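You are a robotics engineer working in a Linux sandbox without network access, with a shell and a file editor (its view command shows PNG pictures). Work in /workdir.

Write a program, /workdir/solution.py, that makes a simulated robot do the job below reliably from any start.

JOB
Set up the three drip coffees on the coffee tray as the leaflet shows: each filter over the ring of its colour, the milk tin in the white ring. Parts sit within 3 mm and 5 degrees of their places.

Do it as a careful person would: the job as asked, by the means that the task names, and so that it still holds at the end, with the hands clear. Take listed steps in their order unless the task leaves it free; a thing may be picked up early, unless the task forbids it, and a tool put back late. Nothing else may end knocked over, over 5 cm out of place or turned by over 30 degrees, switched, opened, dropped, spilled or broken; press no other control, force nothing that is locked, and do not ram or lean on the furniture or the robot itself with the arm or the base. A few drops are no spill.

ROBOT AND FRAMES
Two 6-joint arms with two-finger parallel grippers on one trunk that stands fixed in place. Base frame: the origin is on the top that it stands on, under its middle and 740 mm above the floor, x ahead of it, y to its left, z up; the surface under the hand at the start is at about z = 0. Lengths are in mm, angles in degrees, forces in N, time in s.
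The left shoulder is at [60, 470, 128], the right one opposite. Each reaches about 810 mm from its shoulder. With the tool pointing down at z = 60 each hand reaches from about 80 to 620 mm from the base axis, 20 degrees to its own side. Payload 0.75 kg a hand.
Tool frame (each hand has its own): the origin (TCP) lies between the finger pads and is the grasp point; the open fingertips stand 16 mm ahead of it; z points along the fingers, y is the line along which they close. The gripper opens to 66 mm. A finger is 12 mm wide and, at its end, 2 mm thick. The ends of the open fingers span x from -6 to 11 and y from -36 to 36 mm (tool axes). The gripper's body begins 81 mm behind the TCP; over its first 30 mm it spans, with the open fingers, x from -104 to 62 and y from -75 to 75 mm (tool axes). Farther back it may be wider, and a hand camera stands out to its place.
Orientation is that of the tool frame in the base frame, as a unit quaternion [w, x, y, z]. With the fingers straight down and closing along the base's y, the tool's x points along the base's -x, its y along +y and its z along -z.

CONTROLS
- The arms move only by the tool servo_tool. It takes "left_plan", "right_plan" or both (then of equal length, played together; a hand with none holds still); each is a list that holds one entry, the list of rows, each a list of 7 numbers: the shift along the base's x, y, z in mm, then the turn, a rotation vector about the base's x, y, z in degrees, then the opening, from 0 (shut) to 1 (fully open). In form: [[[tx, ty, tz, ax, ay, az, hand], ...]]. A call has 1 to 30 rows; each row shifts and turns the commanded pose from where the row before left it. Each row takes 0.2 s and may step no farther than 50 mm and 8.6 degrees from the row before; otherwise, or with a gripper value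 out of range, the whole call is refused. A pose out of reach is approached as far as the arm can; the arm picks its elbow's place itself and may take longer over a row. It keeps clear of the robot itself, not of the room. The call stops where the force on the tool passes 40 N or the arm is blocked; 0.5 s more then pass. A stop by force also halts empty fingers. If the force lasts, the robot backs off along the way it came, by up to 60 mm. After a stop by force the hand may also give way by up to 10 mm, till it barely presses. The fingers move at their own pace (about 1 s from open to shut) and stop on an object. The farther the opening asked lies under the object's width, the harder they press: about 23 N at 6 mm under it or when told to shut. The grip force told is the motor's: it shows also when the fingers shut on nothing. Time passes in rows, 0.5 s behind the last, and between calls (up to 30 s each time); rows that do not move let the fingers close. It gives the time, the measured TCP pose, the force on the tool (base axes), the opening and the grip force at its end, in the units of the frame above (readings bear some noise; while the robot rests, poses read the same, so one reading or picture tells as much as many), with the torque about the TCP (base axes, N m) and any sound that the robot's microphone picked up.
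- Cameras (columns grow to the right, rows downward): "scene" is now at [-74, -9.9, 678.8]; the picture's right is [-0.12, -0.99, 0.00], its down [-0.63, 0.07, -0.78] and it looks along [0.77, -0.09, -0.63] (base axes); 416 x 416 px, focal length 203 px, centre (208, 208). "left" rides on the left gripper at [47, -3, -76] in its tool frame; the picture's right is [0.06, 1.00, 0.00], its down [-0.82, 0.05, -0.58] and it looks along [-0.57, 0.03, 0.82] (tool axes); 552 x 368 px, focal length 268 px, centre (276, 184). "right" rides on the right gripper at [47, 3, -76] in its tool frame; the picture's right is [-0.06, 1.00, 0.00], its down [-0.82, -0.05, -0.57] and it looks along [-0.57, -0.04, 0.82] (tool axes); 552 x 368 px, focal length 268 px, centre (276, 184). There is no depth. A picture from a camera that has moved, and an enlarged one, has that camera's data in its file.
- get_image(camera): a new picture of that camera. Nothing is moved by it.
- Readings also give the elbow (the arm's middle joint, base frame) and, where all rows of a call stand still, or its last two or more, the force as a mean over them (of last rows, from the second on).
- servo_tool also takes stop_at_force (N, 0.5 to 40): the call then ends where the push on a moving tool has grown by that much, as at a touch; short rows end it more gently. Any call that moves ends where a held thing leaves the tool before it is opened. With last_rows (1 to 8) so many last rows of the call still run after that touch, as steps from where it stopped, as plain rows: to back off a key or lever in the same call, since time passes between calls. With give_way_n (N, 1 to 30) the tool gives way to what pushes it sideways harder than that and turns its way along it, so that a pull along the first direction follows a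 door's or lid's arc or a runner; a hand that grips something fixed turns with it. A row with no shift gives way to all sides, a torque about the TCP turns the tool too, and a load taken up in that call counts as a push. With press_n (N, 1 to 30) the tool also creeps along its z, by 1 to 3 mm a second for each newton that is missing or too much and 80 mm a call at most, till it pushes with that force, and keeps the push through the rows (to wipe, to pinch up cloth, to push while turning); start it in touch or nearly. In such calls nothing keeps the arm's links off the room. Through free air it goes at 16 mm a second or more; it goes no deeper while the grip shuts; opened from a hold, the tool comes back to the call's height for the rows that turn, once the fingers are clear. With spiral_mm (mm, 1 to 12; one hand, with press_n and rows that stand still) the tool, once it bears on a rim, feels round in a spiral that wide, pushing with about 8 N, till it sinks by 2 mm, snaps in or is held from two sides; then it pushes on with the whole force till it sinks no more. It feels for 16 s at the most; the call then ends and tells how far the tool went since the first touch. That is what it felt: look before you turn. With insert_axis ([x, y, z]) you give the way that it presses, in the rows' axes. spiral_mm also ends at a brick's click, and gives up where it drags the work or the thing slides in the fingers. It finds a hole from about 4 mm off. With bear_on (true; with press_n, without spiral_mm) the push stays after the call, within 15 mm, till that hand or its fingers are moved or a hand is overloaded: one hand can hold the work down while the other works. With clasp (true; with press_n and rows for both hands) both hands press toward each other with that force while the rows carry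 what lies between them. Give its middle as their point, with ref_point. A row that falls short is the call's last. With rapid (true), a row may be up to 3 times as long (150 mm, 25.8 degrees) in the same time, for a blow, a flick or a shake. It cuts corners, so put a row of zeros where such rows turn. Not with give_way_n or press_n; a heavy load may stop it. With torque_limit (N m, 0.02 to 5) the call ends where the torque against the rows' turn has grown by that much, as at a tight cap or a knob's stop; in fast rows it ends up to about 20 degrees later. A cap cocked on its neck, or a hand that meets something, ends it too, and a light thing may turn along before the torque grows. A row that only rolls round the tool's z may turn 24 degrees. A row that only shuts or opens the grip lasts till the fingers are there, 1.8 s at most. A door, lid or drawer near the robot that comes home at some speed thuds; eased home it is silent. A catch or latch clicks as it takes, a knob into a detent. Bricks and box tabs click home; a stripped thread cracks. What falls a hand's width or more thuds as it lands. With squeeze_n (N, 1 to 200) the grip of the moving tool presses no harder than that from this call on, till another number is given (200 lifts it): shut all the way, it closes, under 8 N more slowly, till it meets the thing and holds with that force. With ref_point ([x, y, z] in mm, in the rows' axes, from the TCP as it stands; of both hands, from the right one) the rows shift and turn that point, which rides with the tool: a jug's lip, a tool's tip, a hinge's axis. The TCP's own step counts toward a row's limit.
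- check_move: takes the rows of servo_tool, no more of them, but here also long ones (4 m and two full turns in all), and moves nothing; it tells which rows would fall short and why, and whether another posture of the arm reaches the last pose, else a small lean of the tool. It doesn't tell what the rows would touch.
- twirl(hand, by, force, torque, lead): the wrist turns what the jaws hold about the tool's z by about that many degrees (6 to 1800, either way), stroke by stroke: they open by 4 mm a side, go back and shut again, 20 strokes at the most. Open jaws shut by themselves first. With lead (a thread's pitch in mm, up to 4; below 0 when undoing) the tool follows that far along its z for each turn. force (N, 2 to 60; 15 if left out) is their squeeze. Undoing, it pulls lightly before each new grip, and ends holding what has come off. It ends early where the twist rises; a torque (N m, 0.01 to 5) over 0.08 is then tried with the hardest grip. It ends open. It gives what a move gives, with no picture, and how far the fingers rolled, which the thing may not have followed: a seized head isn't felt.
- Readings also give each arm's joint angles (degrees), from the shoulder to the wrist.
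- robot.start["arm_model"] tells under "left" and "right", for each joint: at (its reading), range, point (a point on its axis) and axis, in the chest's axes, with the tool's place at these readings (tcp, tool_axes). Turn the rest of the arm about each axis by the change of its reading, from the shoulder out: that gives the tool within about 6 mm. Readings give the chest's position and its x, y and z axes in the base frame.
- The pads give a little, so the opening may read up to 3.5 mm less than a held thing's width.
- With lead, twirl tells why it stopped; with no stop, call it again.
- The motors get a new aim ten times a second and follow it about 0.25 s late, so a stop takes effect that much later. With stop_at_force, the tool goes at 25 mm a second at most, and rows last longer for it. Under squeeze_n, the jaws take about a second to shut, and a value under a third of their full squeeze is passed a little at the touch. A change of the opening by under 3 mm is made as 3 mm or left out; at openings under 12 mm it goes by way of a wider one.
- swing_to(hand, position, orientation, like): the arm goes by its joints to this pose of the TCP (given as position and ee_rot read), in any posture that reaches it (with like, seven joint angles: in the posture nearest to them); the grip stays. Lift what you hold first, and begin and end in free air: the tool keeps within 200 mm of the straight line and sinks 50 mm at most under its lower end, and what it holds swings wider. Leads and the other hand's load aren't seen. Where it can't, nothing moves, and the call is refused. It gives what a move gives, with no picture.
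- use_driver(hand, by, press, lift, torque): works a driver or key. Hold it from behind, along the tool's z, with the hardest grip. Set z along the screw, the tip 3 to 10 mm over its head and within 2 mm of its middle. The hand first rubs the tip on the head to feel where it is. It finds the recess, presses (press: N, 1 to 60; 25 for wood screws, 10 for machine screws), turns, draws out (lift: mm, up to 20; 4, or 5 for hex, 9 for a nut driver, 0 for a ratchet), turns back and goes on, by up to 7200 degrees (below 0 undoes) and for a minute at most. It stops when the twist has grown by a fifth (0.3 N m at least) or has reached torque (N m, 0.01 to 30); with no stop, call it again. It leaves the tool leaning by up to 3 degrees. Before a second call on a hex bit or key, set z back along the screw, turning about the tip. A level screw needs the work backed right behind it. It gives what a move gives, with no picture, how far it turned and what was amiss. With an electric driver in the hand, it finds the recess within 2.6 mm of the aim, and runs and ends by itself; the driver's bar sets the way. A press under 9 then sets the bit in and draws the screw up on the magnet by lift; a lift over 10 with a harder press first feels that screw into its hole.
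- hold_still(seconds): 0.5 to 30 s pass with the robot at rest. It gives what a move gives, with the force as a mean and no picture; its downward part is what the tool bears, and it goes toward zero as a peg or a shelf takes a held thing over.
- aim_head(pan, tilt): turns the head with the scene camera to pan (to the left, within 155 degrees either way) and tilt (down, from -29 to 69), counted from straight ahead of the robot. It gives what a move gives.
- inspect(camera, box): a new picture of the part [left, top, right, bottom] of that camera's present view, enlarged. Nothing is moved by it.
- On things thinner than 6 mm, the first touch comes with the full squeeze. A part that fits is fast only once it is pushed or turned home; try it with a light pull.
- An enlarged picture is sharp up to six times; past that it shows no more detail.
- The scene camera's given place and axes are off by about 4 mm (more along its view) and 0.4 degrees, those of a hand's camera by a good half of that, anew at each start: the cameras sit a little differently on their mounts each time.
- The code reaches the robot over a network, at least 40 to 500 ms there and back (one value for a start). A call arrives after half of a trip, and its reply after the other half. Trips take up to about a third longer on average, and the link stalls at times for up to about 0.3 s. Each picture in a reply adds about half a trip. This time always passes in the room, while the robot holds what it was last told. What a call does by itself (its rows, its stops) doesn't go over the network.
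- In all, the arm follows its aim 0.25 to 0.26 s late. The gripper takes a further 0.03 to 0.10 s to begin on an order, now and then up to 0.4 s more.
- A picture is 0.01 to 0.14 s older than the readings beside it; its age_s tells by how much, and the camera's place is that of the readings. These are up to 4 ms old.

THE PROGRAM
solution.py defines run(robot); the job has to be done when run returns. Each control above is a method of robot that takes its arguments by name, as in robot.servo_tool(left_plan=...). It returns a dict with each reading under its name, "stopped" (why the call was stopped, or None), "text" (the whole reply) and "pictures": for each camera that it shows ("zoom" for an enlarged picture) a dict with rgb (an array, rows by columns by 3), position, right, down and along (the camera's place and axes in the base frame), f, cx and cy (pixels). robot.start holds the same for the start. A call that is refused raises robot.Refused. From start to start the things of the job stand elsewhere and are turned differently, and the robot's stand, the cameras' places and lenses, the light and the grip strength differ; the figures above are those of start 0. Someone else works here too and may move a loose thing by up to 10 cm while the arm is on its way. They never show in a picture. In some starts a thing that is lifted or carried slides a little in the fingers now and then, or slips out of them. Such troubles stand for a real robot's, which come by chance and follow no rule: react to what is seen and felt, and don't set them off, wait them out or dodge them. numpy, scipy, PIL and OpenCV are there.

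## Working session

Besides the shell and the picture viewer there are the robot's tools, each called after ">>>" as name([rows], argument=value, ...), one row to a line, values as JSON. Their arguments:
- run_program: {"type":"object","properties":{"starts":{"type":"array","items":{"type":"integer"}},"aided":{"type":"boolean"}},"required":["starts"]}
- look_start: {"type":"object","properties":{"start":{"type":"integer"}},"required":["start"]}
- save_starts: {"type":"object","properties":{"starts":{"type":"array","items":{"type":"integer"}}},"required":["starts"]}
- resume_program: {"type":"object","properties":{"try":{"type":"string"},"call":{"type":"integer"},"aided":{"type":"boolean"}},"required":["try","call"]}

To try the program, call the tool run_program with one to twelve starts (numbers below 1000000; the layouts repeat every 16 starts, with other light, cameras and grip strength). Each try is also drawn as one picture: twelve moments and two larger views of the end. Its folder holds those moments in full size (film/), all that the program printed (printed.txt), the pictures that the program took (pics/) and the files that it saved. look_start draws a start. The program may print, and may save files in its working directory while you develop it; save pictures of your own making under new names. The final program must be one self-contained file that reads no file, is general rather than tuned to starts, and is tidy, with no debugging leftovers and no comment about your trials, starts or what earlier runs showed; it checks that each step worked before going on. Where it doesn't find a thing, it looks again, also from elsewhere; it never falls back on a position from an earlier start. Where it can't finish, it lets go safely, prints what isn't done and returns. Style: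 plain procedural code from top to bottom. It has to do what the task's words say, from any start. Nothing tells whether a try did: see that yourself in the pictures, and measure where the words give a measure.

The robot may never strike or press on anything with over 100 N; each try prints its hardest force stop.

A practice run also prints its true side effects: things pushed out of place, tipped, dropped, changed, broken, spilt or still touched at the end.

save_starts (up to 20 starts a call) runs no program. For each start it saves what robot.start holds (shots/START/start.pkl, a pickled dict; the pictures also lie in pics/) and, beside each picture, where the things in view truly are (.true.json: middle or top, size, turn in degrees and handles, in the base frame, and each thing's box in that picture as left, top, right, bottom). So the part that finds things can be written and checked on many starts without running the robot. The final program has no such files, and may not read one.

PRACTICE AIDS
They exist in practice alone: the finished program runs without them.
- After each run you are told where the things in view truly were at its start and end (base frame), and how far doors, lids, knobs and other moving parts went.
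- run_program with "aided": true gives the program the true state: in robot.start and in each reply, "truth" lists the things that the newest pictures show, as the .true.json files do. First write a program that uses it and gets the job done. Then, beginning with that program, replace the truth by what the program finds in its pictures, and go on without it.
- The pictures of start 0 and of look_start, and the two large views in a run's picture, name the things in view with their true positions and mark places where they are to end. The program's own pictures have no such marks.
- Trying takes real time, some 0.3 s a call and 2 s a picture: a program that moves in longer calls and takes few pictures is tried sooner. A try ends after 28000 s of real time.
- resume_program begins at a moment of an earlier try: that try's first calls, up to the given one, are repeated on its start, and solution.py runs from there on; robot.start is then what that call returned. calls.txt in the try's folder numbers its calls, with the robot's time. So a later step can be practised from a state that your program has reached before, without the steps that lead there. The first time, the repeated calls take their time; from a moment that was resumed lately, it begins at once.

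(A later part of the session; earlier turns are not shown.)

```bash
cd /workdir; cat src/c_vision.py src/d_arm.py
```

```text
# ---------------------------------------------------------------- pictures and edge fits

def view_of(picture):
    """A picture made ready for edge searches. The columns of "R" are the camera's axes."""
    left, _, right = np.linalg.svd(np.array([picture[k] for k in ("right", "down", "along")]).T)
    rgb = picture["rgb"]
    tones = cv2.GaussianBlur(rgb.astype(np.float32), (0, 0), 0.6)
    return {"rgb": rgb, "tones": tones, "p": np.array(picture["position"], float),
            "R": left @ right, "f": picture["f"], "blocks": [],
            "centre": np.array([picture["cx"], picture["cy"]]) - 0.5}


def project(view, points):
    local = (np.asarray(points, float) - view["p"]) @ view["R"]
    return view["centre"] + view["f"] * local[..., :2] / np.maximum(local[..., 2:], 1.0)


def inside(view, pixels, margin):
    height, width = view["rgb"].shape[:2]
    return ((pixels >= margin).all(-1) & (pixels[..., 0] < width - 1 - margin)
            & (pixels[..., 1] < height - 1 - margin))


def hidden_by_robot(view, points):
    """Which points lie behind one of the view's convex blocks, given in the camera's frame."""
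    points = (points - view["p"]) @ view["R"]
    hidden = np.zeros(len(points), bool)
    for planes in view["blocks"]:
        start = points @ planes[:, :3].T + planes[:, 3]
        change = planes[:, 3] - start
        crossing = -start / np.where(np.abs(change) < 1e-9, 1e-9, change)
        enter = np.where(change < 0, crossing, 0).max(1)
        leave = np.where(change >= 0, crossing, 1).min(1)
        hidden |= np.maximum(enter, 0) < np.minimum(leave, 1)
    return hidden


def visible_outline(view, part, parts, spacing=None):
    """The part's edge points that this view can show, with their tangents."""
    if spacing is None:
        spacing = np.clip(4 * np.linalg.norm(part["p"] - view["p"]) / view["f"], 1.5, 6)
    points, tangents = outline(part, view["p"], spacing)
    keep = inside(view, project(view, points), 3) & ((points - view["p"]) @ view["R"][:, 2] > 20)
    points, tangents = points[keep], tangents[keep]
    keep = ~hidden_by_robot(view, points)
    points, tangents = points[keep], tangents[keep]
    others = [other for other in parts if other is not part]
    keep = ~hidden_by_parts(points, view["p"], [part] + others)
    return points[keep], tangents[keep]


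def pixels_and_normals(view, points, tangents):
    pixels = project(view, points)
    along = unit(project(view, points + 0.1 * tangents) - pixels)
    return pixels, np.stack([-along[..., 1], along[..., 0]], -1)


def direction_of(normals):
    return np.rint(np.arctan2(normals[:, 1], normals[:, 0]) * 8 / np.pi).astype(int) % 8


def even_weights(normals):
    """Weights that let an outline's directions count alike, so that no straight edge passes for it."""
    directions = direction_of(normals)
    weights = 1 / (np.bincount(directions)[directions] + len(normals) / 16)
    return weights / weights.sum()


def nearest_edges(view, pixels, normals, reach):
    """For each pixel, the offset along its normal to the likeliest edge, and its strength."""
    count = int(2 * np.ceil(reach)) + 3
    offsets = np.arange(-count, count + 1) * 0.5
    tones = 0
    for shift in (-1.5, 0, 1.5):
        line = (pixels + shift * normals[:, ::-1] * [1, -1])[:, None] \
            + offsets[:, None] * normals[:, None]
        tones = tones + cv2.remap(view["tones"], np.float32(line), None, cv2.INTER_LINEAR,
                                  borderMode=cv2.BORDER_REPLICATE) / 3
    slope = np.linalg.norm(tones[:, 2:] - tones[:, :-2], axis=2)
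    slope *= 100 / (tones.mean((1, 2))[:, None] + 60)
    before, here, after = slope[:, :-2], slope[:, 1:-1], slope[:, 2:]
    offsets = offsets[2:-2]
    merit = np.where((here > before) & (here >= after), here / (here + 8), 0)
    merit = merit * np.exp(-(offsets / reach) ** 2)
    best = np.arange(len(pixels)), merit.argmax(1)
    bend = np.minimum(before[best] - 2 * here[best] + after[best], -1e-6)
    offset = offsets[best[1]] + np.clip(0.25 * (before[best] - after[best]) / bend, -0.3, 0.3)
    return offset, np.where(merit[best] > 0, here[best] ** 2 / (here[best] ** 2 + 12), 0)


def shift_body(body, twist, pivot):
    """Shifts a part or a view by twist[:3] and turns it about the pivot by twist[3:]."""
    rotation = turn(twist[3:])
    body["p"] = pivot + rotation @ (body["p"] - pivot) + twist[:3]
    body["R"] = rotation @ body["R"]


def loose(bodies, shift, degrees, pivot):
    """One unknown of a fit: bodies that move as one, and how far they may be off."""
    spread = np.r_[np.broadcast_to(shift, 3), np.broadcast_to(degrees, 3) * DEG]
    return {"bodies": bodies, "pivot": np.array(pivot, float), "twist": np.zeros(6),
            "prior": np.diag(1 / spread ** 2)}


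def fit(sightings, unknowns, parts, reaches=(5, 3, 2, 1.5, 1.5)):
    """Moves the unknowns until the outlines of the (view, part) sightings lie on edges.

    Returns, for each sighting, the share of its outline that found an edge and the
    number of its points. Each unknown gets "evidence", what the edges tell about it.
    """
    size = 6 * len(unknowns)
    local = []
    for round_number, reach in enumerate(reaches):
        if round_number in (0, 2):
            local = [visible_outline(view, part, parts) for view, part in sightings]
            local = [((points - part["p"]) @ part["R"], tangents @ part["R"])
                     for (points, tangents), (_, part) in zip(local, sightings)]
        rows, misses, weights, support = [np.zeros((0, size))], [[]], [[]], []
        for (view, part), (points, tangents) in zip(sightings, local):
            if len(points) < 4:
                support.append((0.0, 0))
                continue
            points, tangents = points @ part["R"].T + part["p"], tangents @ part["R"].T
            pixels, normals = pixels_and_normals(view, points, tangents)
            miss, strength = nearest_edges(view, pixels, normals, reach)
            support.append((strength * (np.abs(miss) < 1.0) @ even_weights(normals), len(points)))
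            depth = (points - view["p"]) @ view["R"][:, 2]
            outward = np.sum(normals * (pixels - view["centre"]), 1)
            slope = np.c_[view["f"] * normals, -outward] @ view["R"].T / depth[:, None]
            row = np.zeros((len(points), size))
            for k, unknown in enumerate(unknowns):
                sign = (any(body is part for body in unknown["bodies"])
                        - any(body is view for body in unknown["bodies"]))
                if sign:
                    arm = points - unknown["pivot"] - unknown["twist"][:3]
                    row[:, 6 * k:6 * k + 6] = sign * np.c_[slope, np.cross(arm, slope)]
            rows.append(row)
            misses.append(miss)
            weights.append(strength)
        rows, misses, weights = np.vstack(rows), np.hstack(misses), np.hstack(weights)
        prior = np.zeros((size, size))
        for k, unknown in enumerate(unknowns):
            prior[6 * k:6 * k + 6, 6 * k:6 * k + 6] = unknown["prior"]
        so_far = np.hstack([unknown["twist"] for unknown in unknowns])
        step = np.zeros(size)
        for _ in range(4):
            weight = weights / (1 + ((misses - rows @ step) / (0.4 * reach)) ** 2) ** 2
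            evidence = rows.T @ (rows * weight[:, None])
            step = np.linalg.solve(evidence + prior, rows.T @ (weight * misses) - prior @ so_far)
        for k, unknown in enumerate(unknowns):
            own = slice(6 * k, 6 * k + 6)
            for body in unknown["bodies"]:
                shift_body(body, step[own], unknown["pivot"] + unknown["twist"][:3])
            unknown["twist"] = unknown["twist"] + step[own]
            spread = np.linalg.inv(evidence + prior)[own, own]
            unknown["spread"] = spread
    return support


def edge_maps(view, blur):
    """For eight directions, how clearly an edge with that normal lies at each pixel."""
    key = ("maps", blur)
    if key not in view:
        tones = 100 * np.log(view["tones"] + 60)
        gx, gy = cv2.Sobel(tones, cv2.CV_32F, 1, 0) / 8, cv2.Sobel(tones, cv2.CV_32F, 0, 1) / 8
        xx, xy, yy = (gx * gx).sum(2), (gx * gy).sum(2), (gy * gy).sum(2)
        maps = []
        for angle in np.arange(8) * np.pi / 8:
            c, s = np.float32(np.cos(angle)), np.float32(np.sin(angle))
            power = np.maximum(c * c * xx + 2 * c * s * xy + s * s * yy, 0)
            clear = cv2.GaussianBlur(power / (xx + yy + 8) * (power / (xx + yy + 1e-3)) ** 2,
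                                     (0, 0), blur)
            maps.append(clear - 0.7 * cv2.blur(clear, (21, 21)))
        view[key] = np.pad(np.array(maps), ((0, 0), (1, 1), (1, 1)))
    return view[key]


def edge_score(view, pixels, normals, blur):
    """The mean edge clarity over the last axis of an array of pixels."""
    maps = edge_maps(view, blur)
    column = np.clip(pixels[..., 0] + 1.5, 0, maps.shape[2] - 1).astype(int)
    row = np.clip(pixels[..., 1] + 1.5, 0, maps.shape[1] - 1).astype(int)
    return maps[direction_of(normals), row, column] @ even_weights(normals)


def best_twist(view, points, tangents, twists, pivot, blur=1.0):
    """Of many small motions of an outline, the one that lays it best on the edges."""
    pick = slice(None, None, len(points) // 250 + 1)
    points, tangents = points[pick], tangents[pick]
    _, normals = pixels_and_normals(view, points, tangents)
    scores = []
    for chunk in np.array_split(twists, len(twists) // 2000 + 1):
        moved = (points - pivot) @ turn(chunk[:, 3:]).transpose(0, 2, 1) + pivot
        scores.append(edge_score(view, project(view, moved + chunk[:, None, :3]), normals, blur))
    scores = np.hstack(scores)
    return twists[scores.argmax()], scores.max()


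def twist_grid(*axes):
    """All sums of steps along the given (twist of one step, steps to either side) axes."""
    counts = np.array(list(itertools.product(*[range(-n, n + 1) for _, n in axes])))
    return counts @ np.array([step for step, _ in axes], float)


# ---------------------------------------------------------------- the arm's geometry

HANDS = ("left", "right")
SHOULDER = {"left": np.array([60.0, 470, 128.1]), "right": np.array([60.0, -470, 128.1])}
POST_TOP = np.array([0.0, 0, 190])
UPPER_ARM, FOREARM, WRIST = 305.85, 300.0, 199.8
ELBOW_OFFSET = 11.23 * DEG
LOWEST = np.array([-170, -95, 13, -120, 14, -170]) * DEG
HIGHEST = np.array([170, 66, 165, 120, 120, 170]) * DEG
FULL_OPENING = 66.0
HOME = {"left": np.array([300.0, 430, 300]), "right": np.array([300.0, -470, 300])}


def pointing(azimuth, lean):
    """The tool's axes with the fingers leaning from straight down toward the azimuth."""
    return about_z(azimuth) @ about_y(np.pi - lean)


def forward(hand, q):
    """The tool's position and axes, and each joint's axis and a point on it."""
    heading = about_z(q[0])
    elbow = SHOULDER[hand] + heading @ about_y(q[1] + ELBOW_OFFSET)[:, 2] * UPPER_ARM
    forearm = heading @ about_y(q[1] + q[2])
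    wrist = elbow + forearm[:, 2] * FOREARM
    rolled = forearm @ about_z(q[3])
    axes = rolled @ about_y(q[4]) @ about_z(q[5])
    joint_axes = np.array([UP, heading[:, 1], heading[:, 1], forearm[:, 2], rolled[:, 1], axes[:, 2]])
    joint_points = np.array([SHOULDER[hand], SHOULDER[hand], elbow, wrist, wrist, wrist])
    return wrist + axes[:, 2] * WRIST, axes, joint_axes, joint_points


def inverse(hand, position, axes):
    """The joint angles for a pose of the tool, and the reach that is left over."""
    wrist = position - WRIST * axes[:, 2] - SHOULDER[hand]
    heading, out = np.arctan2(wrist[1], wrist[0]), np.hypot(wrist[0], wrist[1])
    span = np.hypot(out, wrist[2])
    cosine = (span ** 2 - UPPER_ARM ** 2 - FOREARM ** 2) / (2 * UPPER_ARM * FOREARM)
    bend = np.arccos(np.clip(cosine, -1, 1))
    raised = np.arctan2(out, wrist[2]) - np.arctan2(FOREARM * np.sin(bend),
                                                    UPPER_ARM + FOREARM * np.cos(bend))
    m = (about_z(heading) @ about_y(raised + bend)).T @ axes
    q = [heading, raised - ELBOW_OFFSET, bend + ELBOW_OFFSET, np.arctan2(m[1, 2], m[0, 2]),
         np.arccos(np.clip(m[2, 2], -1, 1)), np.arctan2(m[2, 1], -m[2, 0])]
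    return np.array(q), UPPER_ARM + FOREARM - span


def reach_left(hand, pose):
    """How much farther the arm could stretch at this pose; below zero if it can't take it."""
    q, left_over = inverse(hand, *pose)
    return left_over if (q > LOWEST).all() and (q < HIGHEST).all() else min(left_over, -1)


def leaned(hand, pose, spare):
    """The pose, leaning outward as much more as it takes to leave that reach to spare."""
    position, axes = pose
    for _ in range(12):
        q, left_over = inverse(hand, position, axes)
        if left_over > spare:
            break
        axes = turn(about_z(q[0])[:, 1] * (left_over - spare - 0.5) / WRIST) @ axes
    return position, axes


def gravity_torques(hand, q):
    """What the arm's weight asks of each joint, in N m."""
    _, axes, joint_axes, points = forward(hand, q)
    masses = [((points[1] + points[2]) / 2, 0.8), ((points[2] + points[3]) / 2, 0.75),
              (points[3] + 70 * axes[:, 2], 0.8)]
    return np.array([sum(mass * np.cross(UP, middle - points[joint]) @ joint_axes[joint]
                         for middle, mass in masses[first:]) * 9.81e-3
                     for joint, first in enumerate((0, 0, 1, 2, 2, 2))])


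def slab(*levels):
    """The corners of a convex block from levels (z, x from, x to, y from, y to)."""
    return np.array([[x, y, z] for z, x0, x1, y0, y1 in levels
                     for x in (x0, x1) for y in (y0, y1)], float)


def planes_of(corners):
    return np.unique(np.round(ConvexHull(corners).equations, 5), axis=0)


def skin_of(corners, spacing):
    """Points on the side faces and the two ends of a slab."""
    levels = corners.reshape(-1, 2, 2, 3)
    points = []
    for upper, lower in zip(levels, levels[1:]):
        count = int(np.abs(upper - lower).max() / spacing) + 2
        for share in np.linspace(0, 1, count):
            low, high = (upper + share * (lower - upper))[[0, 1], [0, 1]]
            xs, ys = (np.linspace(low[k], high[k], int((high - low)[k] / spacing) + 2) for k in (0, 1))
            points += [[x, y, low[2]] for x in xs for y in ys
                       if share in (0, 1) or x in xs[[0, -1]] or y in ys[[0, -1]]]
    return np.array(points)


# The gripper in its tool frame. The finger is given with its pad at y = 0.
FINGER = slab((16.5, -3, 7.5, 0, 2.5), (-15, -14, 19, 0, 14), (-46, -26, 30, 0, 22),
              (-70, -20, 24, 0, 22))
GRIPPER = [slab((-68, -22, 22, -77, 77), (-95, -22, 22, -77, 77)),
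           slab((-92, -46, 22, -22, 22), (-215, -46, 32, -32, 32)),
           slab((-85, -128, -45, -28, 28), (-132, -128, -45, -28, 28)),
           slab((-71, 20, 50, -12, 12), (-83, 20, 60, -12, 12), (-93, 20, 60, -12, 12))]
FINGER_PLANES = planes_of(FINGER)
GRIPPER_PLANES = [planes_of(corners) for corners in GRIPPER]
FINGER_SKIN = np.vstack([skin_of(FINGER[:8], 6), skin_of(FINGER[4:], 16)])
GRIPPER_SKIN = np.vstack([skin_of(corners, 20) for corners in GRIPPER])
PAD = np.array([[x, 0, 16.5 - depth] for depth in np.arange(0, 20, 0.5)
                for x in np.linspace(-3 - depth / 3, 7.5 + depth / 3, int(21 + depth * 4 / 3))])
# The edges of the open fingers that the hand's camera sees against the background.
FINGER_LINES = np.array([[[7.1, -33, 16.7], [-2.7, -33, 16.3]], [[-3.4, -33, 7.6], [-11.6, -33, -40.5]],
                         [[8.4, -40.3, 10.2], [19.5, -37, -21.9]], [[7.1, 33, 16.7], [-2.8, 33, 16.4]],
                         [[-3.4, 33, 7.6], [-11.6, 33, -40.5]], [[8.3, 40.6, 10.5], [17.4, 38.7, -16.6]]])


def placed_planes(planes, position, axes, margin=0):
    normals = planes[:, :3] @ axes.T
    return np.c_[normals, planes[:, 3] - normals @ position - margin]


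def gripper_blocks(pose, opening, margin, with_body):
    """The gripper as convex blocks in the base frame, to tell what it hides."""
    finger = FINGER_PLANES - np.outer(FINGER_PLANES[:, 1] * opening / 2, [0, 0, 0, 1])
    blocks = [finger, finger * [1, -1, 1, 1]] + (GRIPPER_PLANES if with_body else [])
    return [placed_planes(planes, *pose, margin) for planes in blocks]
```

```bash
cd /workdir; cat src/e_survey.py
```

```text
# ---------------------------------------------------------------- finding things

COLOURS, COLOURED = ("teal", "gold", "red"), ("plate", "chamber", "lid")
HUES = {"red": 0, "gold": 45, "teal": 182}
# Circles (radius, height) on the faces that show a part's colour.
PAINTED = {"plate": [(34, 8)], "chamber": [(28.4, 52)], "lid": [(21, 12), (14, 0)],
           "ring": [(28.7, 12)], "disc": [(14, 3), (14, 0)], "tin": [(14, 52)], "glass": [(27, 45)]}
BLUE_PRINT, RED_PRINT = ([(25, z) for z in heights] for heights in (range(30, 37), range(16, 23)))
COUNT = {"tin": 1, "glass": 3, "plate": 3, "chamber": 3, "disc": 3, "lid": 3}
FOOT = 24.0
# How far from upright a part comes to lie when it falls over, in degrees.
FALLEN = {"glass": (87,), "tin": (90,), "plate": (), "chamber": (71, 90), "disc": (122,), "lid": (139,)}
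MAT_FROM, MAT_TO, MAT_TOP = np.array([-139.5, -399]), np.array([178.5, 399]), 8.0
TRAY_HALF, TRAY_TOP, RING_OFFSET = 102.5, 22.0, 52.0
WORK_AREA = np.array([[270.0, -600], [720, 430]])
SCAN_STEP = 2.0
TABLE_AREA = np.array([[-80.0, -660], [720, 620]])


def stitched(whole, tiles):
    """Enlarged pictures of one view as one picture, each as bright as the whole view."""
    f = tiles[0]["f"]
    corner = np.min([[-tile["cx"], -tile["cy"]] for tile in tiles], 0)
    size = np.max([tile["rgb"].shape[1::-1] - np.array([tile["cx"], tile["cy"]])
                   for tile in tiles], 0) - corner
    size = tuple(int(side) for side in size)
    total, weights = 0, 1e-6
    for tile in tiles:
        height, width = tile["rgb"].shape[:2]
        scale = f / whole["f"]
        left, top = np.rint([whole["cx"] - tile["cx"] / scale, whole["cy"] - tile["cy"] / scale])
        crop = whole["rgb"][int(top):int(top + height / scale), int(left):int(left + width / scale)]
        levels = np.linspace(5, 95, 5)
        toned = np.interp(tile["rgb"], np.r_[0, np.percentile(tile["rgb"], levels), 256],
                          np.r_[0, np.percentile(crop, levels), 256]).astype(np.float32)
        rows, columns = np.arange(height), np.arange(width)
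        feather = np.outer(np.minimum(rows, rows[::-1]) + 0.1,
                           np.minimum(columns, columns[::-1]) + 0.1).astype(np.float32)
        shift = np.c_[np.eye(2), -np.array([tile["cx"], tile["cy"]]) - corner]
        weight = cv2.warpAffine(feather, shift, size)[..., None]
        total = total + weight * cv2.warpAffine(toned, shift, size, borderMode=cv2.BORDER_REPLICATE)
        weights = weights + weight
    return dict(tiles[0], rgb=np.uint8(np.minimum(total / weights + 0.5, 255)),
                cx=-corner[0], cy=-corner[1])


def head_tiles(robot, world, corners, side):
    """Enlarged pictures from the head that hold all the given points, each so many pixels wide."""
    pixels = project(world["head"], corners)
    low, high = pixels.min(0), pixels.max(0)
    counts = np.ceil((high - low) / (side - 2)).astype(int)
    stride = np.minimum(side - 2, (high - low - side).clip(0) / np.maximum(counts - 1, 1))
    last = np.array(world["head"]["rgb"].shape[1::-1]) - side
    tiles = []
    for cell in np.ndindex(*counts):
        first = (low + high - side) / 2 + stride * (np.array(cell) - (counts - 1) / 2)
        left, top = (int(v) for v in np.clip(first, 0, last))
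        reply = robot.inspect(camera="scene", box=[left, top, left + side, top + side])
        tiles.append(reply["pictures"]["zoom"])
    return tiles


def head_view(world, picture):
    return dict(view_of(picture), p=world["head"]["p"], R=world["head"]["R"])


def box_corners(low, high):
    return np.array(list(itertools.product(*zip(low, high))), float)


def tones_on(view, part, parts, circles):
    """The picture's colours where it shows the given circles of a part."""
    a = np.linspace(0, 2 * np.pi, 40, endpoint=False)
    points = np.vstack([np.c_[r * np.cos(a), r * np.sin(a), np.full(40, z)] for r, z in circles])
    points = points @ part["R"].T + part["p"]
    points = points[inside(view, project(view, points), 1)]
    points = points[~hidden_by_robot(view, points)]
    points = points[~hidden_by_parts(points, view["p"], [part] + parts)]
    column, row = np.rint(project(view, points)).astype(int).T
    return view["tones"][row, column]


def tints_of(view, part, parts):
    """How strongly the part's painted face shows each of the colours."""
    tones = tones_on(view, part, parts, PAINTED[part["kind"]])
    if len(tones) < 3:
        return dict.fromkeys(HUES, 0)
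    hue, saturation, _ = cv2.cvtColor(tones[None], cv2.COLOR_RGB2HSV)[0].T
    apart = {colour: (hue - middle + 180) % 360 - 180 for colour, middle in HUES.items()}
    return {colour: np.percentile(saturation * np.exp(-(apart[colour] / 30) ** 2), 60)
            for colour in HUES}


def read_label(view, tin, parts):
    """Turns a tin end for end if its label shows the red print over the blue."""
    bands = [tones_on(view, tin, parts, circles) for circles in (BLUE_PRINT, RED_PRINT)]
    if min(len(tones) for tones in bands) > 20:
        upper, lower = (np.mean(np.log((tones[:, 2] + 20) / (tones[:, 0] + 20))) for tones in bands)
        if upper < lower - 0.01:
            shift_body(tin, np.r_[0, 0, 0, np.pi * tin["R"][:, 0]], middle_of(tin))


def paint_of(view, part, parts):
    """The part's colour, or None if it is grey or clear."""
    tints = tints_of(view, part, parts)
    colour = max(tints, key=tints.get)
    return colour if tints[colour] > 0.3 else None


def beyond_mat(mat, places):
    """For each place (x, y), the way to it from the nearest point of the mat."""
    local = (places - mat["p"][:2]) @ mat["R"][:2, :2]
    return (local - np.clip(local, MAT_FROM, MAT_TO)) @ mat["R"][:2, :2].T


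def depth_in_mat(mat, place):
    """How far inside the mat's edge a place lies; less than zero outside."""
    local = (place[:2] - mat["p"][:2]) @ mat["R"][:2, :2]
    return min((local - MAT_FROM).min(), (MAT_TO - local).min())


def on_tray(world, places):
    """For each place (x, y), whether it is on the tray, and whether a foot there is on a ring."""
    local = np.abs((places - world["tray"]["p"][:2]) @ world["tray"]["R"][:2, :2])
    from_ring = np.linalg.norm(local - RING_OFFSET, axis=1)
    on = local.max(1) < TRAY_HALF
    return on, on & (from_ring > 4) & (from_ring < RADIUS["ring"] + FOOT)


def resting(world, places):
    """How an upright part rests at each place: on the tray, the mat, its edge or the table."""
    beyond = beyond_mat(world["mat"], places)
    gap = np.linalg.norm(beyond, axis=1)
    tilt = np.where((gap > 0) & (gap < FOOT), np.arcsin(MAT_TOP / (FOOT + gap)), 0)
    on, on_ring = on_tray(world, places)
    height = np.where(on, TRAY_TOP + 8 * on_ring, np.where(gap > 0, FOOT * np.sin(tilt), MAT_TOP))
    hinge = unit(np.c_[-beyond[:, 1], beyond[:, 0], np.zeros(len(gap))])
    return np.c_[places, height], turn(hinge * tilt[:, None])


def lying(world, kind, tilt, heading, places):
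    """How a fallen part lies with its middle at each place and its top toward the heading."""
    axes = about_z(heading) @ about_y(tilt)
    lowest = (np.array(SHAPES[kind]["solid"]) @ [-np.sin(tilt), np.cos(tilt)]).min()
    offset = np.r_[-axes[:2, 2] * HEIGHT[kind] / 2, -lowest]
    return resting(world, places)[0] + offset, np.tile(axes, (len(places), 1, 1))


def anywhere(points):
    return np.full(len(points), 0.5)


def changed_at(world, points):
    """For each point, from 0 to 1, whether the head sees something new there."""
    last = np.array(world["changed"].shape[::-1]) - 1
    column, row = np.rint(project(world["head"], points)).astype(int).clip(0, last).T
    return world["changed"][row, column]


def scan(view, kind, area, poses_at, parts, likely=anywhere):
    """How well a part's outline fits at the likely places of a grid over the area."""
    xs, ys = (np.arange(low, high, SCAN_STEP) for low, high in zip(*area))
    grid = np.stack(np.meshgrid(xs, ys, indexing="ij"), -1)
    chosen = likely(np.insert(grid.reshape(-1, 2), 2, 25, 1)).reshape(grid.shape[:2]) > 0.1
    scores = np.zeros(grid.shape[:2], np.float32)
    for i, j in itertools.product(range(0, len(xs), 35), range(0, len(ys), 35)):
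        block = np.s_[i:i + 35, j:j + 35]
        if not chosen[block].any():
            continue
        positions, rotations = poses_at(grid[block][chosen[block]])
        sample = new_part(kind, None, positions.mean(0), rotations[len(rotations) // 2])
        points, tangents = outline(sample, view["p"], 2 * SCAN_STEP)
        seen = ~hidden_by_parts(points, view["p"], [sample] + parts)
        if seen.sum() < 10:
            continue
        _, normals = pixels_and_normals(view, points[seen], tangents[seen])
        local = (points[seen] - sample["p"]) @ sample["R"]
        pixels = project(view, local @ rotations.transpose(0, 2, 1) + positions[:, None])
        scores[block][chosen[block]] = edge_score(view, pixels, normals, 1.5)
    return grid, scores


def guesses(view, world, kind, area, ways, parts, likely):
    """The part at the places where it fits best, each in the best of the ways that it may rest."""
    grids, scores = zip(*[scan(view, kind, area, way, parts, likely) for way in ways])
    choice, scores = np.argmax(scores, 0), np.max(scores, 0)
    cells = np.argwhere((scores == cv2.dilate(scores, np.ones((11, 11)))) & (scores > 0))
    cells = cells[np.argsort(-scores[tuple(cells.T)])[:40]]
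    poses = [ways[choice[i, j]](grids[0][i, j][None]) for i, j in cells]
    found = [new_part(kind, None, position[0], rotation[0]) for position, rotation in poses]
    return [part for part in found if not any(claims_same_place(view, part, other) for other in parts)
            and not all(world.get("leaflet", [[0, 0, 0, 1]]) @ np.r_[middle_of(part), 1] < 0)][:14]


def tilt_of(part):
    return np.arccos(np.clip(part["R"][2, 2], -1, 1))


def is_fallen(part):
    return tilt_of(part) > 55 * DEG


def top_heading(part):
    return np.arctan2(part["R"][1, 2], part["R"][0, 2])


def rests_level(world, part):
    """Whether the part is about upright, and away from the edges that it could lean on."""
    depth = depth_in_mat(world["mat"], part["p"])
    on_ring = on_tray(world, part["p"][None, :2])[1][0]
    off_tray = np.abs((part["p"] - world["tray"]["p"]) @ world["tray"]["R"])[:2].max() - TRAY_HALF
    return (tilt_of(part) < 4 * DEG and not on_ring and not -FOOT - 3 < depth < 4
            and not -4 < off_tray < RADIUS[part["kind"]])


def freedom(world, part):
    """The unknown for a part at rest: it keeps its height and stays level where it must."""
    if rests_level(world, part):
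        return loose([part], [5, 5, 0.2], [0.1, 0.1, 3], part["p"])
    return loose([part], [5, 5, 1.5], [4, 4, 3], part["p"])


def tilts_and_shifts(part, shifts, degrees, tilts):
    """Twists on a grid: shifts along the base's axes, and tilts of the part's own axis."""
    return twist_grid(*[(np.r_[way, 0, 0, 0] * step, count) for way, (step, count) in zip(np.eye(3), shifts)],
                      *[(np.r_[0, 0, 0, hinge] * degrees * DEG, tilts) for hinge in part["R"].T[:2]])


def settle(view, world, part, parts):
    """Fits a part that was roughly found, and returns the share of its outline that fits."""
    if not rests_level(world, part):
        points, tangents = visible_outline(view, part, parts)
        if len(points) > 10:
            pivot = points.mean(0)
            twists = tilts_and_shifts(part, [(1.5, 2)] * 2, 3, 4)
            shift_body(part, best_twist(view, points, tangents, twists, pivot)[0], pivot)
    share, count = fit([(view, part)], [freedom(world, part)], parts, (4, 3, 2, 1.5))[0]
    return share * min(1, count / 40)


def turn_handles(view, part, parts):
    """Turns a chamber about its axis till its black handles lie where the picture shows them."""
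    part["handles"] = False
    angles = np.arange(0, 180, 2) * DEG
    knob = np.array([[side * out, across, HANDLE_HEIGHT + up] for side in (1, -1)
                     for out in (31, 35, 39) for across, up in ((0, 5), (4, 2), (-4, 2), (0, -2))])
    points = np.vstack([knob @ (part["R"] @ about_z(angle)).T + part["p"] for angle in angles])
    pixels = project(view, points)
    seen = (inside(view, pixels, 1) & ~hidden_by_parts(points, view["p"], [part] + parts)
            & ~hidden_by_robot(view, points))
    if seen.mean() < 0.3:
        return
    column, row = np.rint(pixels[seen]).astype(int).T
    tones = view["tones"][row, column]
    light = np.percentile(tones.max(1), 70)
    black = np.exp(-(np.ptp(tones, axis=1) / (0.12 * light)) ** 2 - (tones.max(1) / (0.6 * light)) ** 2)
    votes = np.zeros(len(points))
    votes[seen] = black - 0.15
    votes = votes.reshape(len(angles), -1).sum(1)
    votes = sum(np.roll(votes, shift) for shift in range(-3, 4))
    part["R"], part["handles"] = part["R"] @ about_z(angles[votes.argmax()]), True


def middle_of(part):
    return part["p"] + part["R"][:, 2] * HEIGHT[part["kind"]] / 2


def claims_same_place(view, part, other):
    """Whether two finds overlap in the room, or show as one thing in the picture."""
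    if np.linalg.norm((middle_of(part) - middle_of(other))[:2]) < 40:
        return True
    tops = [each["p"] + each["R"][:, 2] * SHAPES[each["kind"]]["rims"][0][1] for each in (part, other)]
    rays = unit(np.array(tops) - view["p"])
    return np.linalg.norm(rays[0] - rays[1]) * np.linalg.norm(tops[0] - view["p"]) < 14


def standing(world, but=None):
    return [part for part in world["parts"] + list(world["rings"].values()) if part is not but]


def missing_parts(world):
    """The parts whose places aren't known, each as (kind, colour)."""
    wanted = [(kind, colour) for kind, count in COUNT.items()
              for colour in (COLOURS if kind in COLOURED else [None] * count)]
    for part in world["parts"]:
        wanted.remove((part["kind"], part["colour"]))
    return wanted


def find_parts(view, world, area, likely=anywhere, fallen_too=False, least=0.42):
    """Looks for the missing parts in an area, and adds those that fit well enough to the world."""
    wanted, known, found, candidates = missing_parts(world), standing(world), [], []
    for kind in sorted({kind for kind, _ in wanted}):
        candidates += guesses(view, world, kind, area, [partial(resting, world)], known, likely)
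        for tilt, headings in itertools.product(FALLEN[kind] * fallen_too, np.arange(36).reshape(3, 12) * 10):
            ways = [partial(lying, world, kind, tilt * DEG, heading * DEG) for heading in headings]
            candidates += guesses(view, world, kind, area, ways, known, likely)[:8]
    stale = candidates
    while wanted and candidates:
        for part in stale:
            part["share"] = settle(view, world, part, known + found)
            part["share"] += 0.3 * (likely(skin_of_part(part) @ part["R"].T + part["p"]).mean() - 0.5)
            part["share"] -= 0.1 * sum(np.linalg.norm(middle_of(part) - middle_of(other)) < 15
                                       for other in world["lost"] if other["kind"] == part["kind"])
            part["colour"] = paint_of(view, part, known + found)
            if (part["kind"], part["colour"]) == ("glass", "teal") or (
                    part["kind"] not in COLOURED and part["colour"] and is_fallen(part)):
                part["colour"], part["share"] = None, 0.8 * part["share"]
        fitting = [part for part in candidates if (part["kind"], part["colour"]) in wanted]
        best = max(fitting, key=lambda part: part["share"], default=None)
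        if best is None or best["share"] < least:
            break
        found.append(best)
        wanted.remove((best["kind"], best["colour"]))
        candidates = [part for part in candidates if not claims_same_place(view, part, best)
                      and any(part["kind"] == kind for kind, _ in wanted)]
        stale = [part for part in candidates if np.linalg.norm(part["p"] - best["p"]) < 130]
    world["parts"] += found
    for part in found:
        if part["kind"] == "chamber":
            turn_handles(view, part, standing(world, part))
        if part["kind"] == "tin" and is_fallen(part):
            read_label(view, part, standing(world, part))


def level_at(height):
    return lambda places: (np.c_[places, np.full(len(places), height)],
                           np.tile(np.eye(3), (len(places), 1, 1)))


def find_rings(view, parts):
    """The tray's four rings by colour, and the tray's middle and axes; None if unclear."""
    grid, scores = scan(view, "ring", [[330, -330], [660, 280]], level_at(TRAY_TOP), parts)
    corners = box_corners([-RING_OFFSET] * 2, [RING_OFFSET] * 2)
    best = (-np.inf,)
    for yaw in np.arange(-45, 45, 1.5) * DEG:
        offsets = corners @ about_z(yaw)[:2, :2].T
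        total = sum(cv2.warpAffine(scores, np.c_[np.eye(2), -offset[::-1] / SCAN_STEP], scores.shape[::-1])
                    for offset in offsets)
        best = max(best, (total.max(), yaw, total.argmax()))
    tray = new_part("tray", None, [*grid.reshape(-1, 2)[best[2]], TRAY_TOP], about_z(best[1]))
    rings = [new_part("ring", None, tray["p"] + tray["R"][:, :2] @ corner) for corner in corners]
    body = loose(rings + [tray], [5, 5, 0.1], [0.05, 0.05, 3], tray["p"])
    support = fit([(view, ring) for ring in rings], [body], parts, (5, 4, 3, 2))
    if np.mean([share for share, _ in support]) < 0.35:
        return None
    tints = [tints_of(view, ring, parts) for ring in rings]
    colours = max(itertools.permutations(COLOURS + ("white",)),
                  key=lambda order: sum(tint.get(colour, 0) for tint, colour in zip(tints, order)))
    for ring, colour in zip(rings, colours):
        ring["colour"] = colour
    return dict(zip(colours, rings)), tray


def find_mat(view, tray):
    """The mat, which lies under the tray."""
    mat = new_part("mat", None, [*tray["p"][:2], MAT_TOP], tray["R"])
    corners = np.c_[box_corners(MAT_FROM, MAT_TO), np.zeros(4)]
    mat["lines"] = corners[[[0, 1], [1, 3], [3, 2], [2, 0]]]
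    steps = np.diag([1, 1, 0, 0, 0, 0.25 * DEG])
    twists = twist_grid((steps[0], 8), (steps[1], 8), (steps[5], 8))
    twist, _ = best_twist(view, *visible_outline(view, mat, []), twists, mat["p"], 1.5)
    shift_body(mat, twist, mat["p"])
    return mat


def find_leaflet(whole):
    """The leaflet's stand as a block, found by the outline of its foot."""
    foot = new_part("stand", None, [200, -30, 0])
    corners = np.c_[box_corners([-95, -210], [95, 210]), np.zeros(4)]
    foot["lines"] = corners[[[0, 1], [1, 3], [3, 2], [2, 0]]]
    steps = np.diag([3, 3, 0, 0, 0, 1.5 * DEG])
    twists = twist_grid((steps[0], 12), (steps[1], 55), (steps[5], 8))
    twist, _ = best_twist(whole, *visible_outline(whole, foot, []), twists, foot["p"])
    shift_body(foot, twist, foot["p"])
    wedge = slab((0, -100, 105, -215, 215), (272, -75, -40, -215, 215))
    return placed_planes(planes_of(wedge), foot["p"], foot["R"])


def refine_head(view, world, with_mat):
    """Corrects the head camera's height and tilt, by the things that lie level."""
    fixed = list(world["rings"].values()) + [world["mat"]] * with_mat
    unknowns = [loose([view], [0.1, 0.1, 6], [0.5, 0.5, 0.01], world["tray"]["p"]),
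                loose(list(world["rings"].values()) + [world["tray"]], [5, 5, 0.05],
                      [0.02, 0.02, 2], world["tray"]["p"]),
                loose([world["mat"]], [5, 5, 0.05], [0.02, 0.02, 2], world["mat"]["p"])]
    unknowns += [freedom(world, part) for part in world["parts"]]
    fit([(view, part) for part in fixed + world["parts"]], unknowns, world["parts"],
        (5, 4, 3, 2, 2, 1.5, 1.5))
    world["head"].update(p=view["p"], R=view["R"])
```

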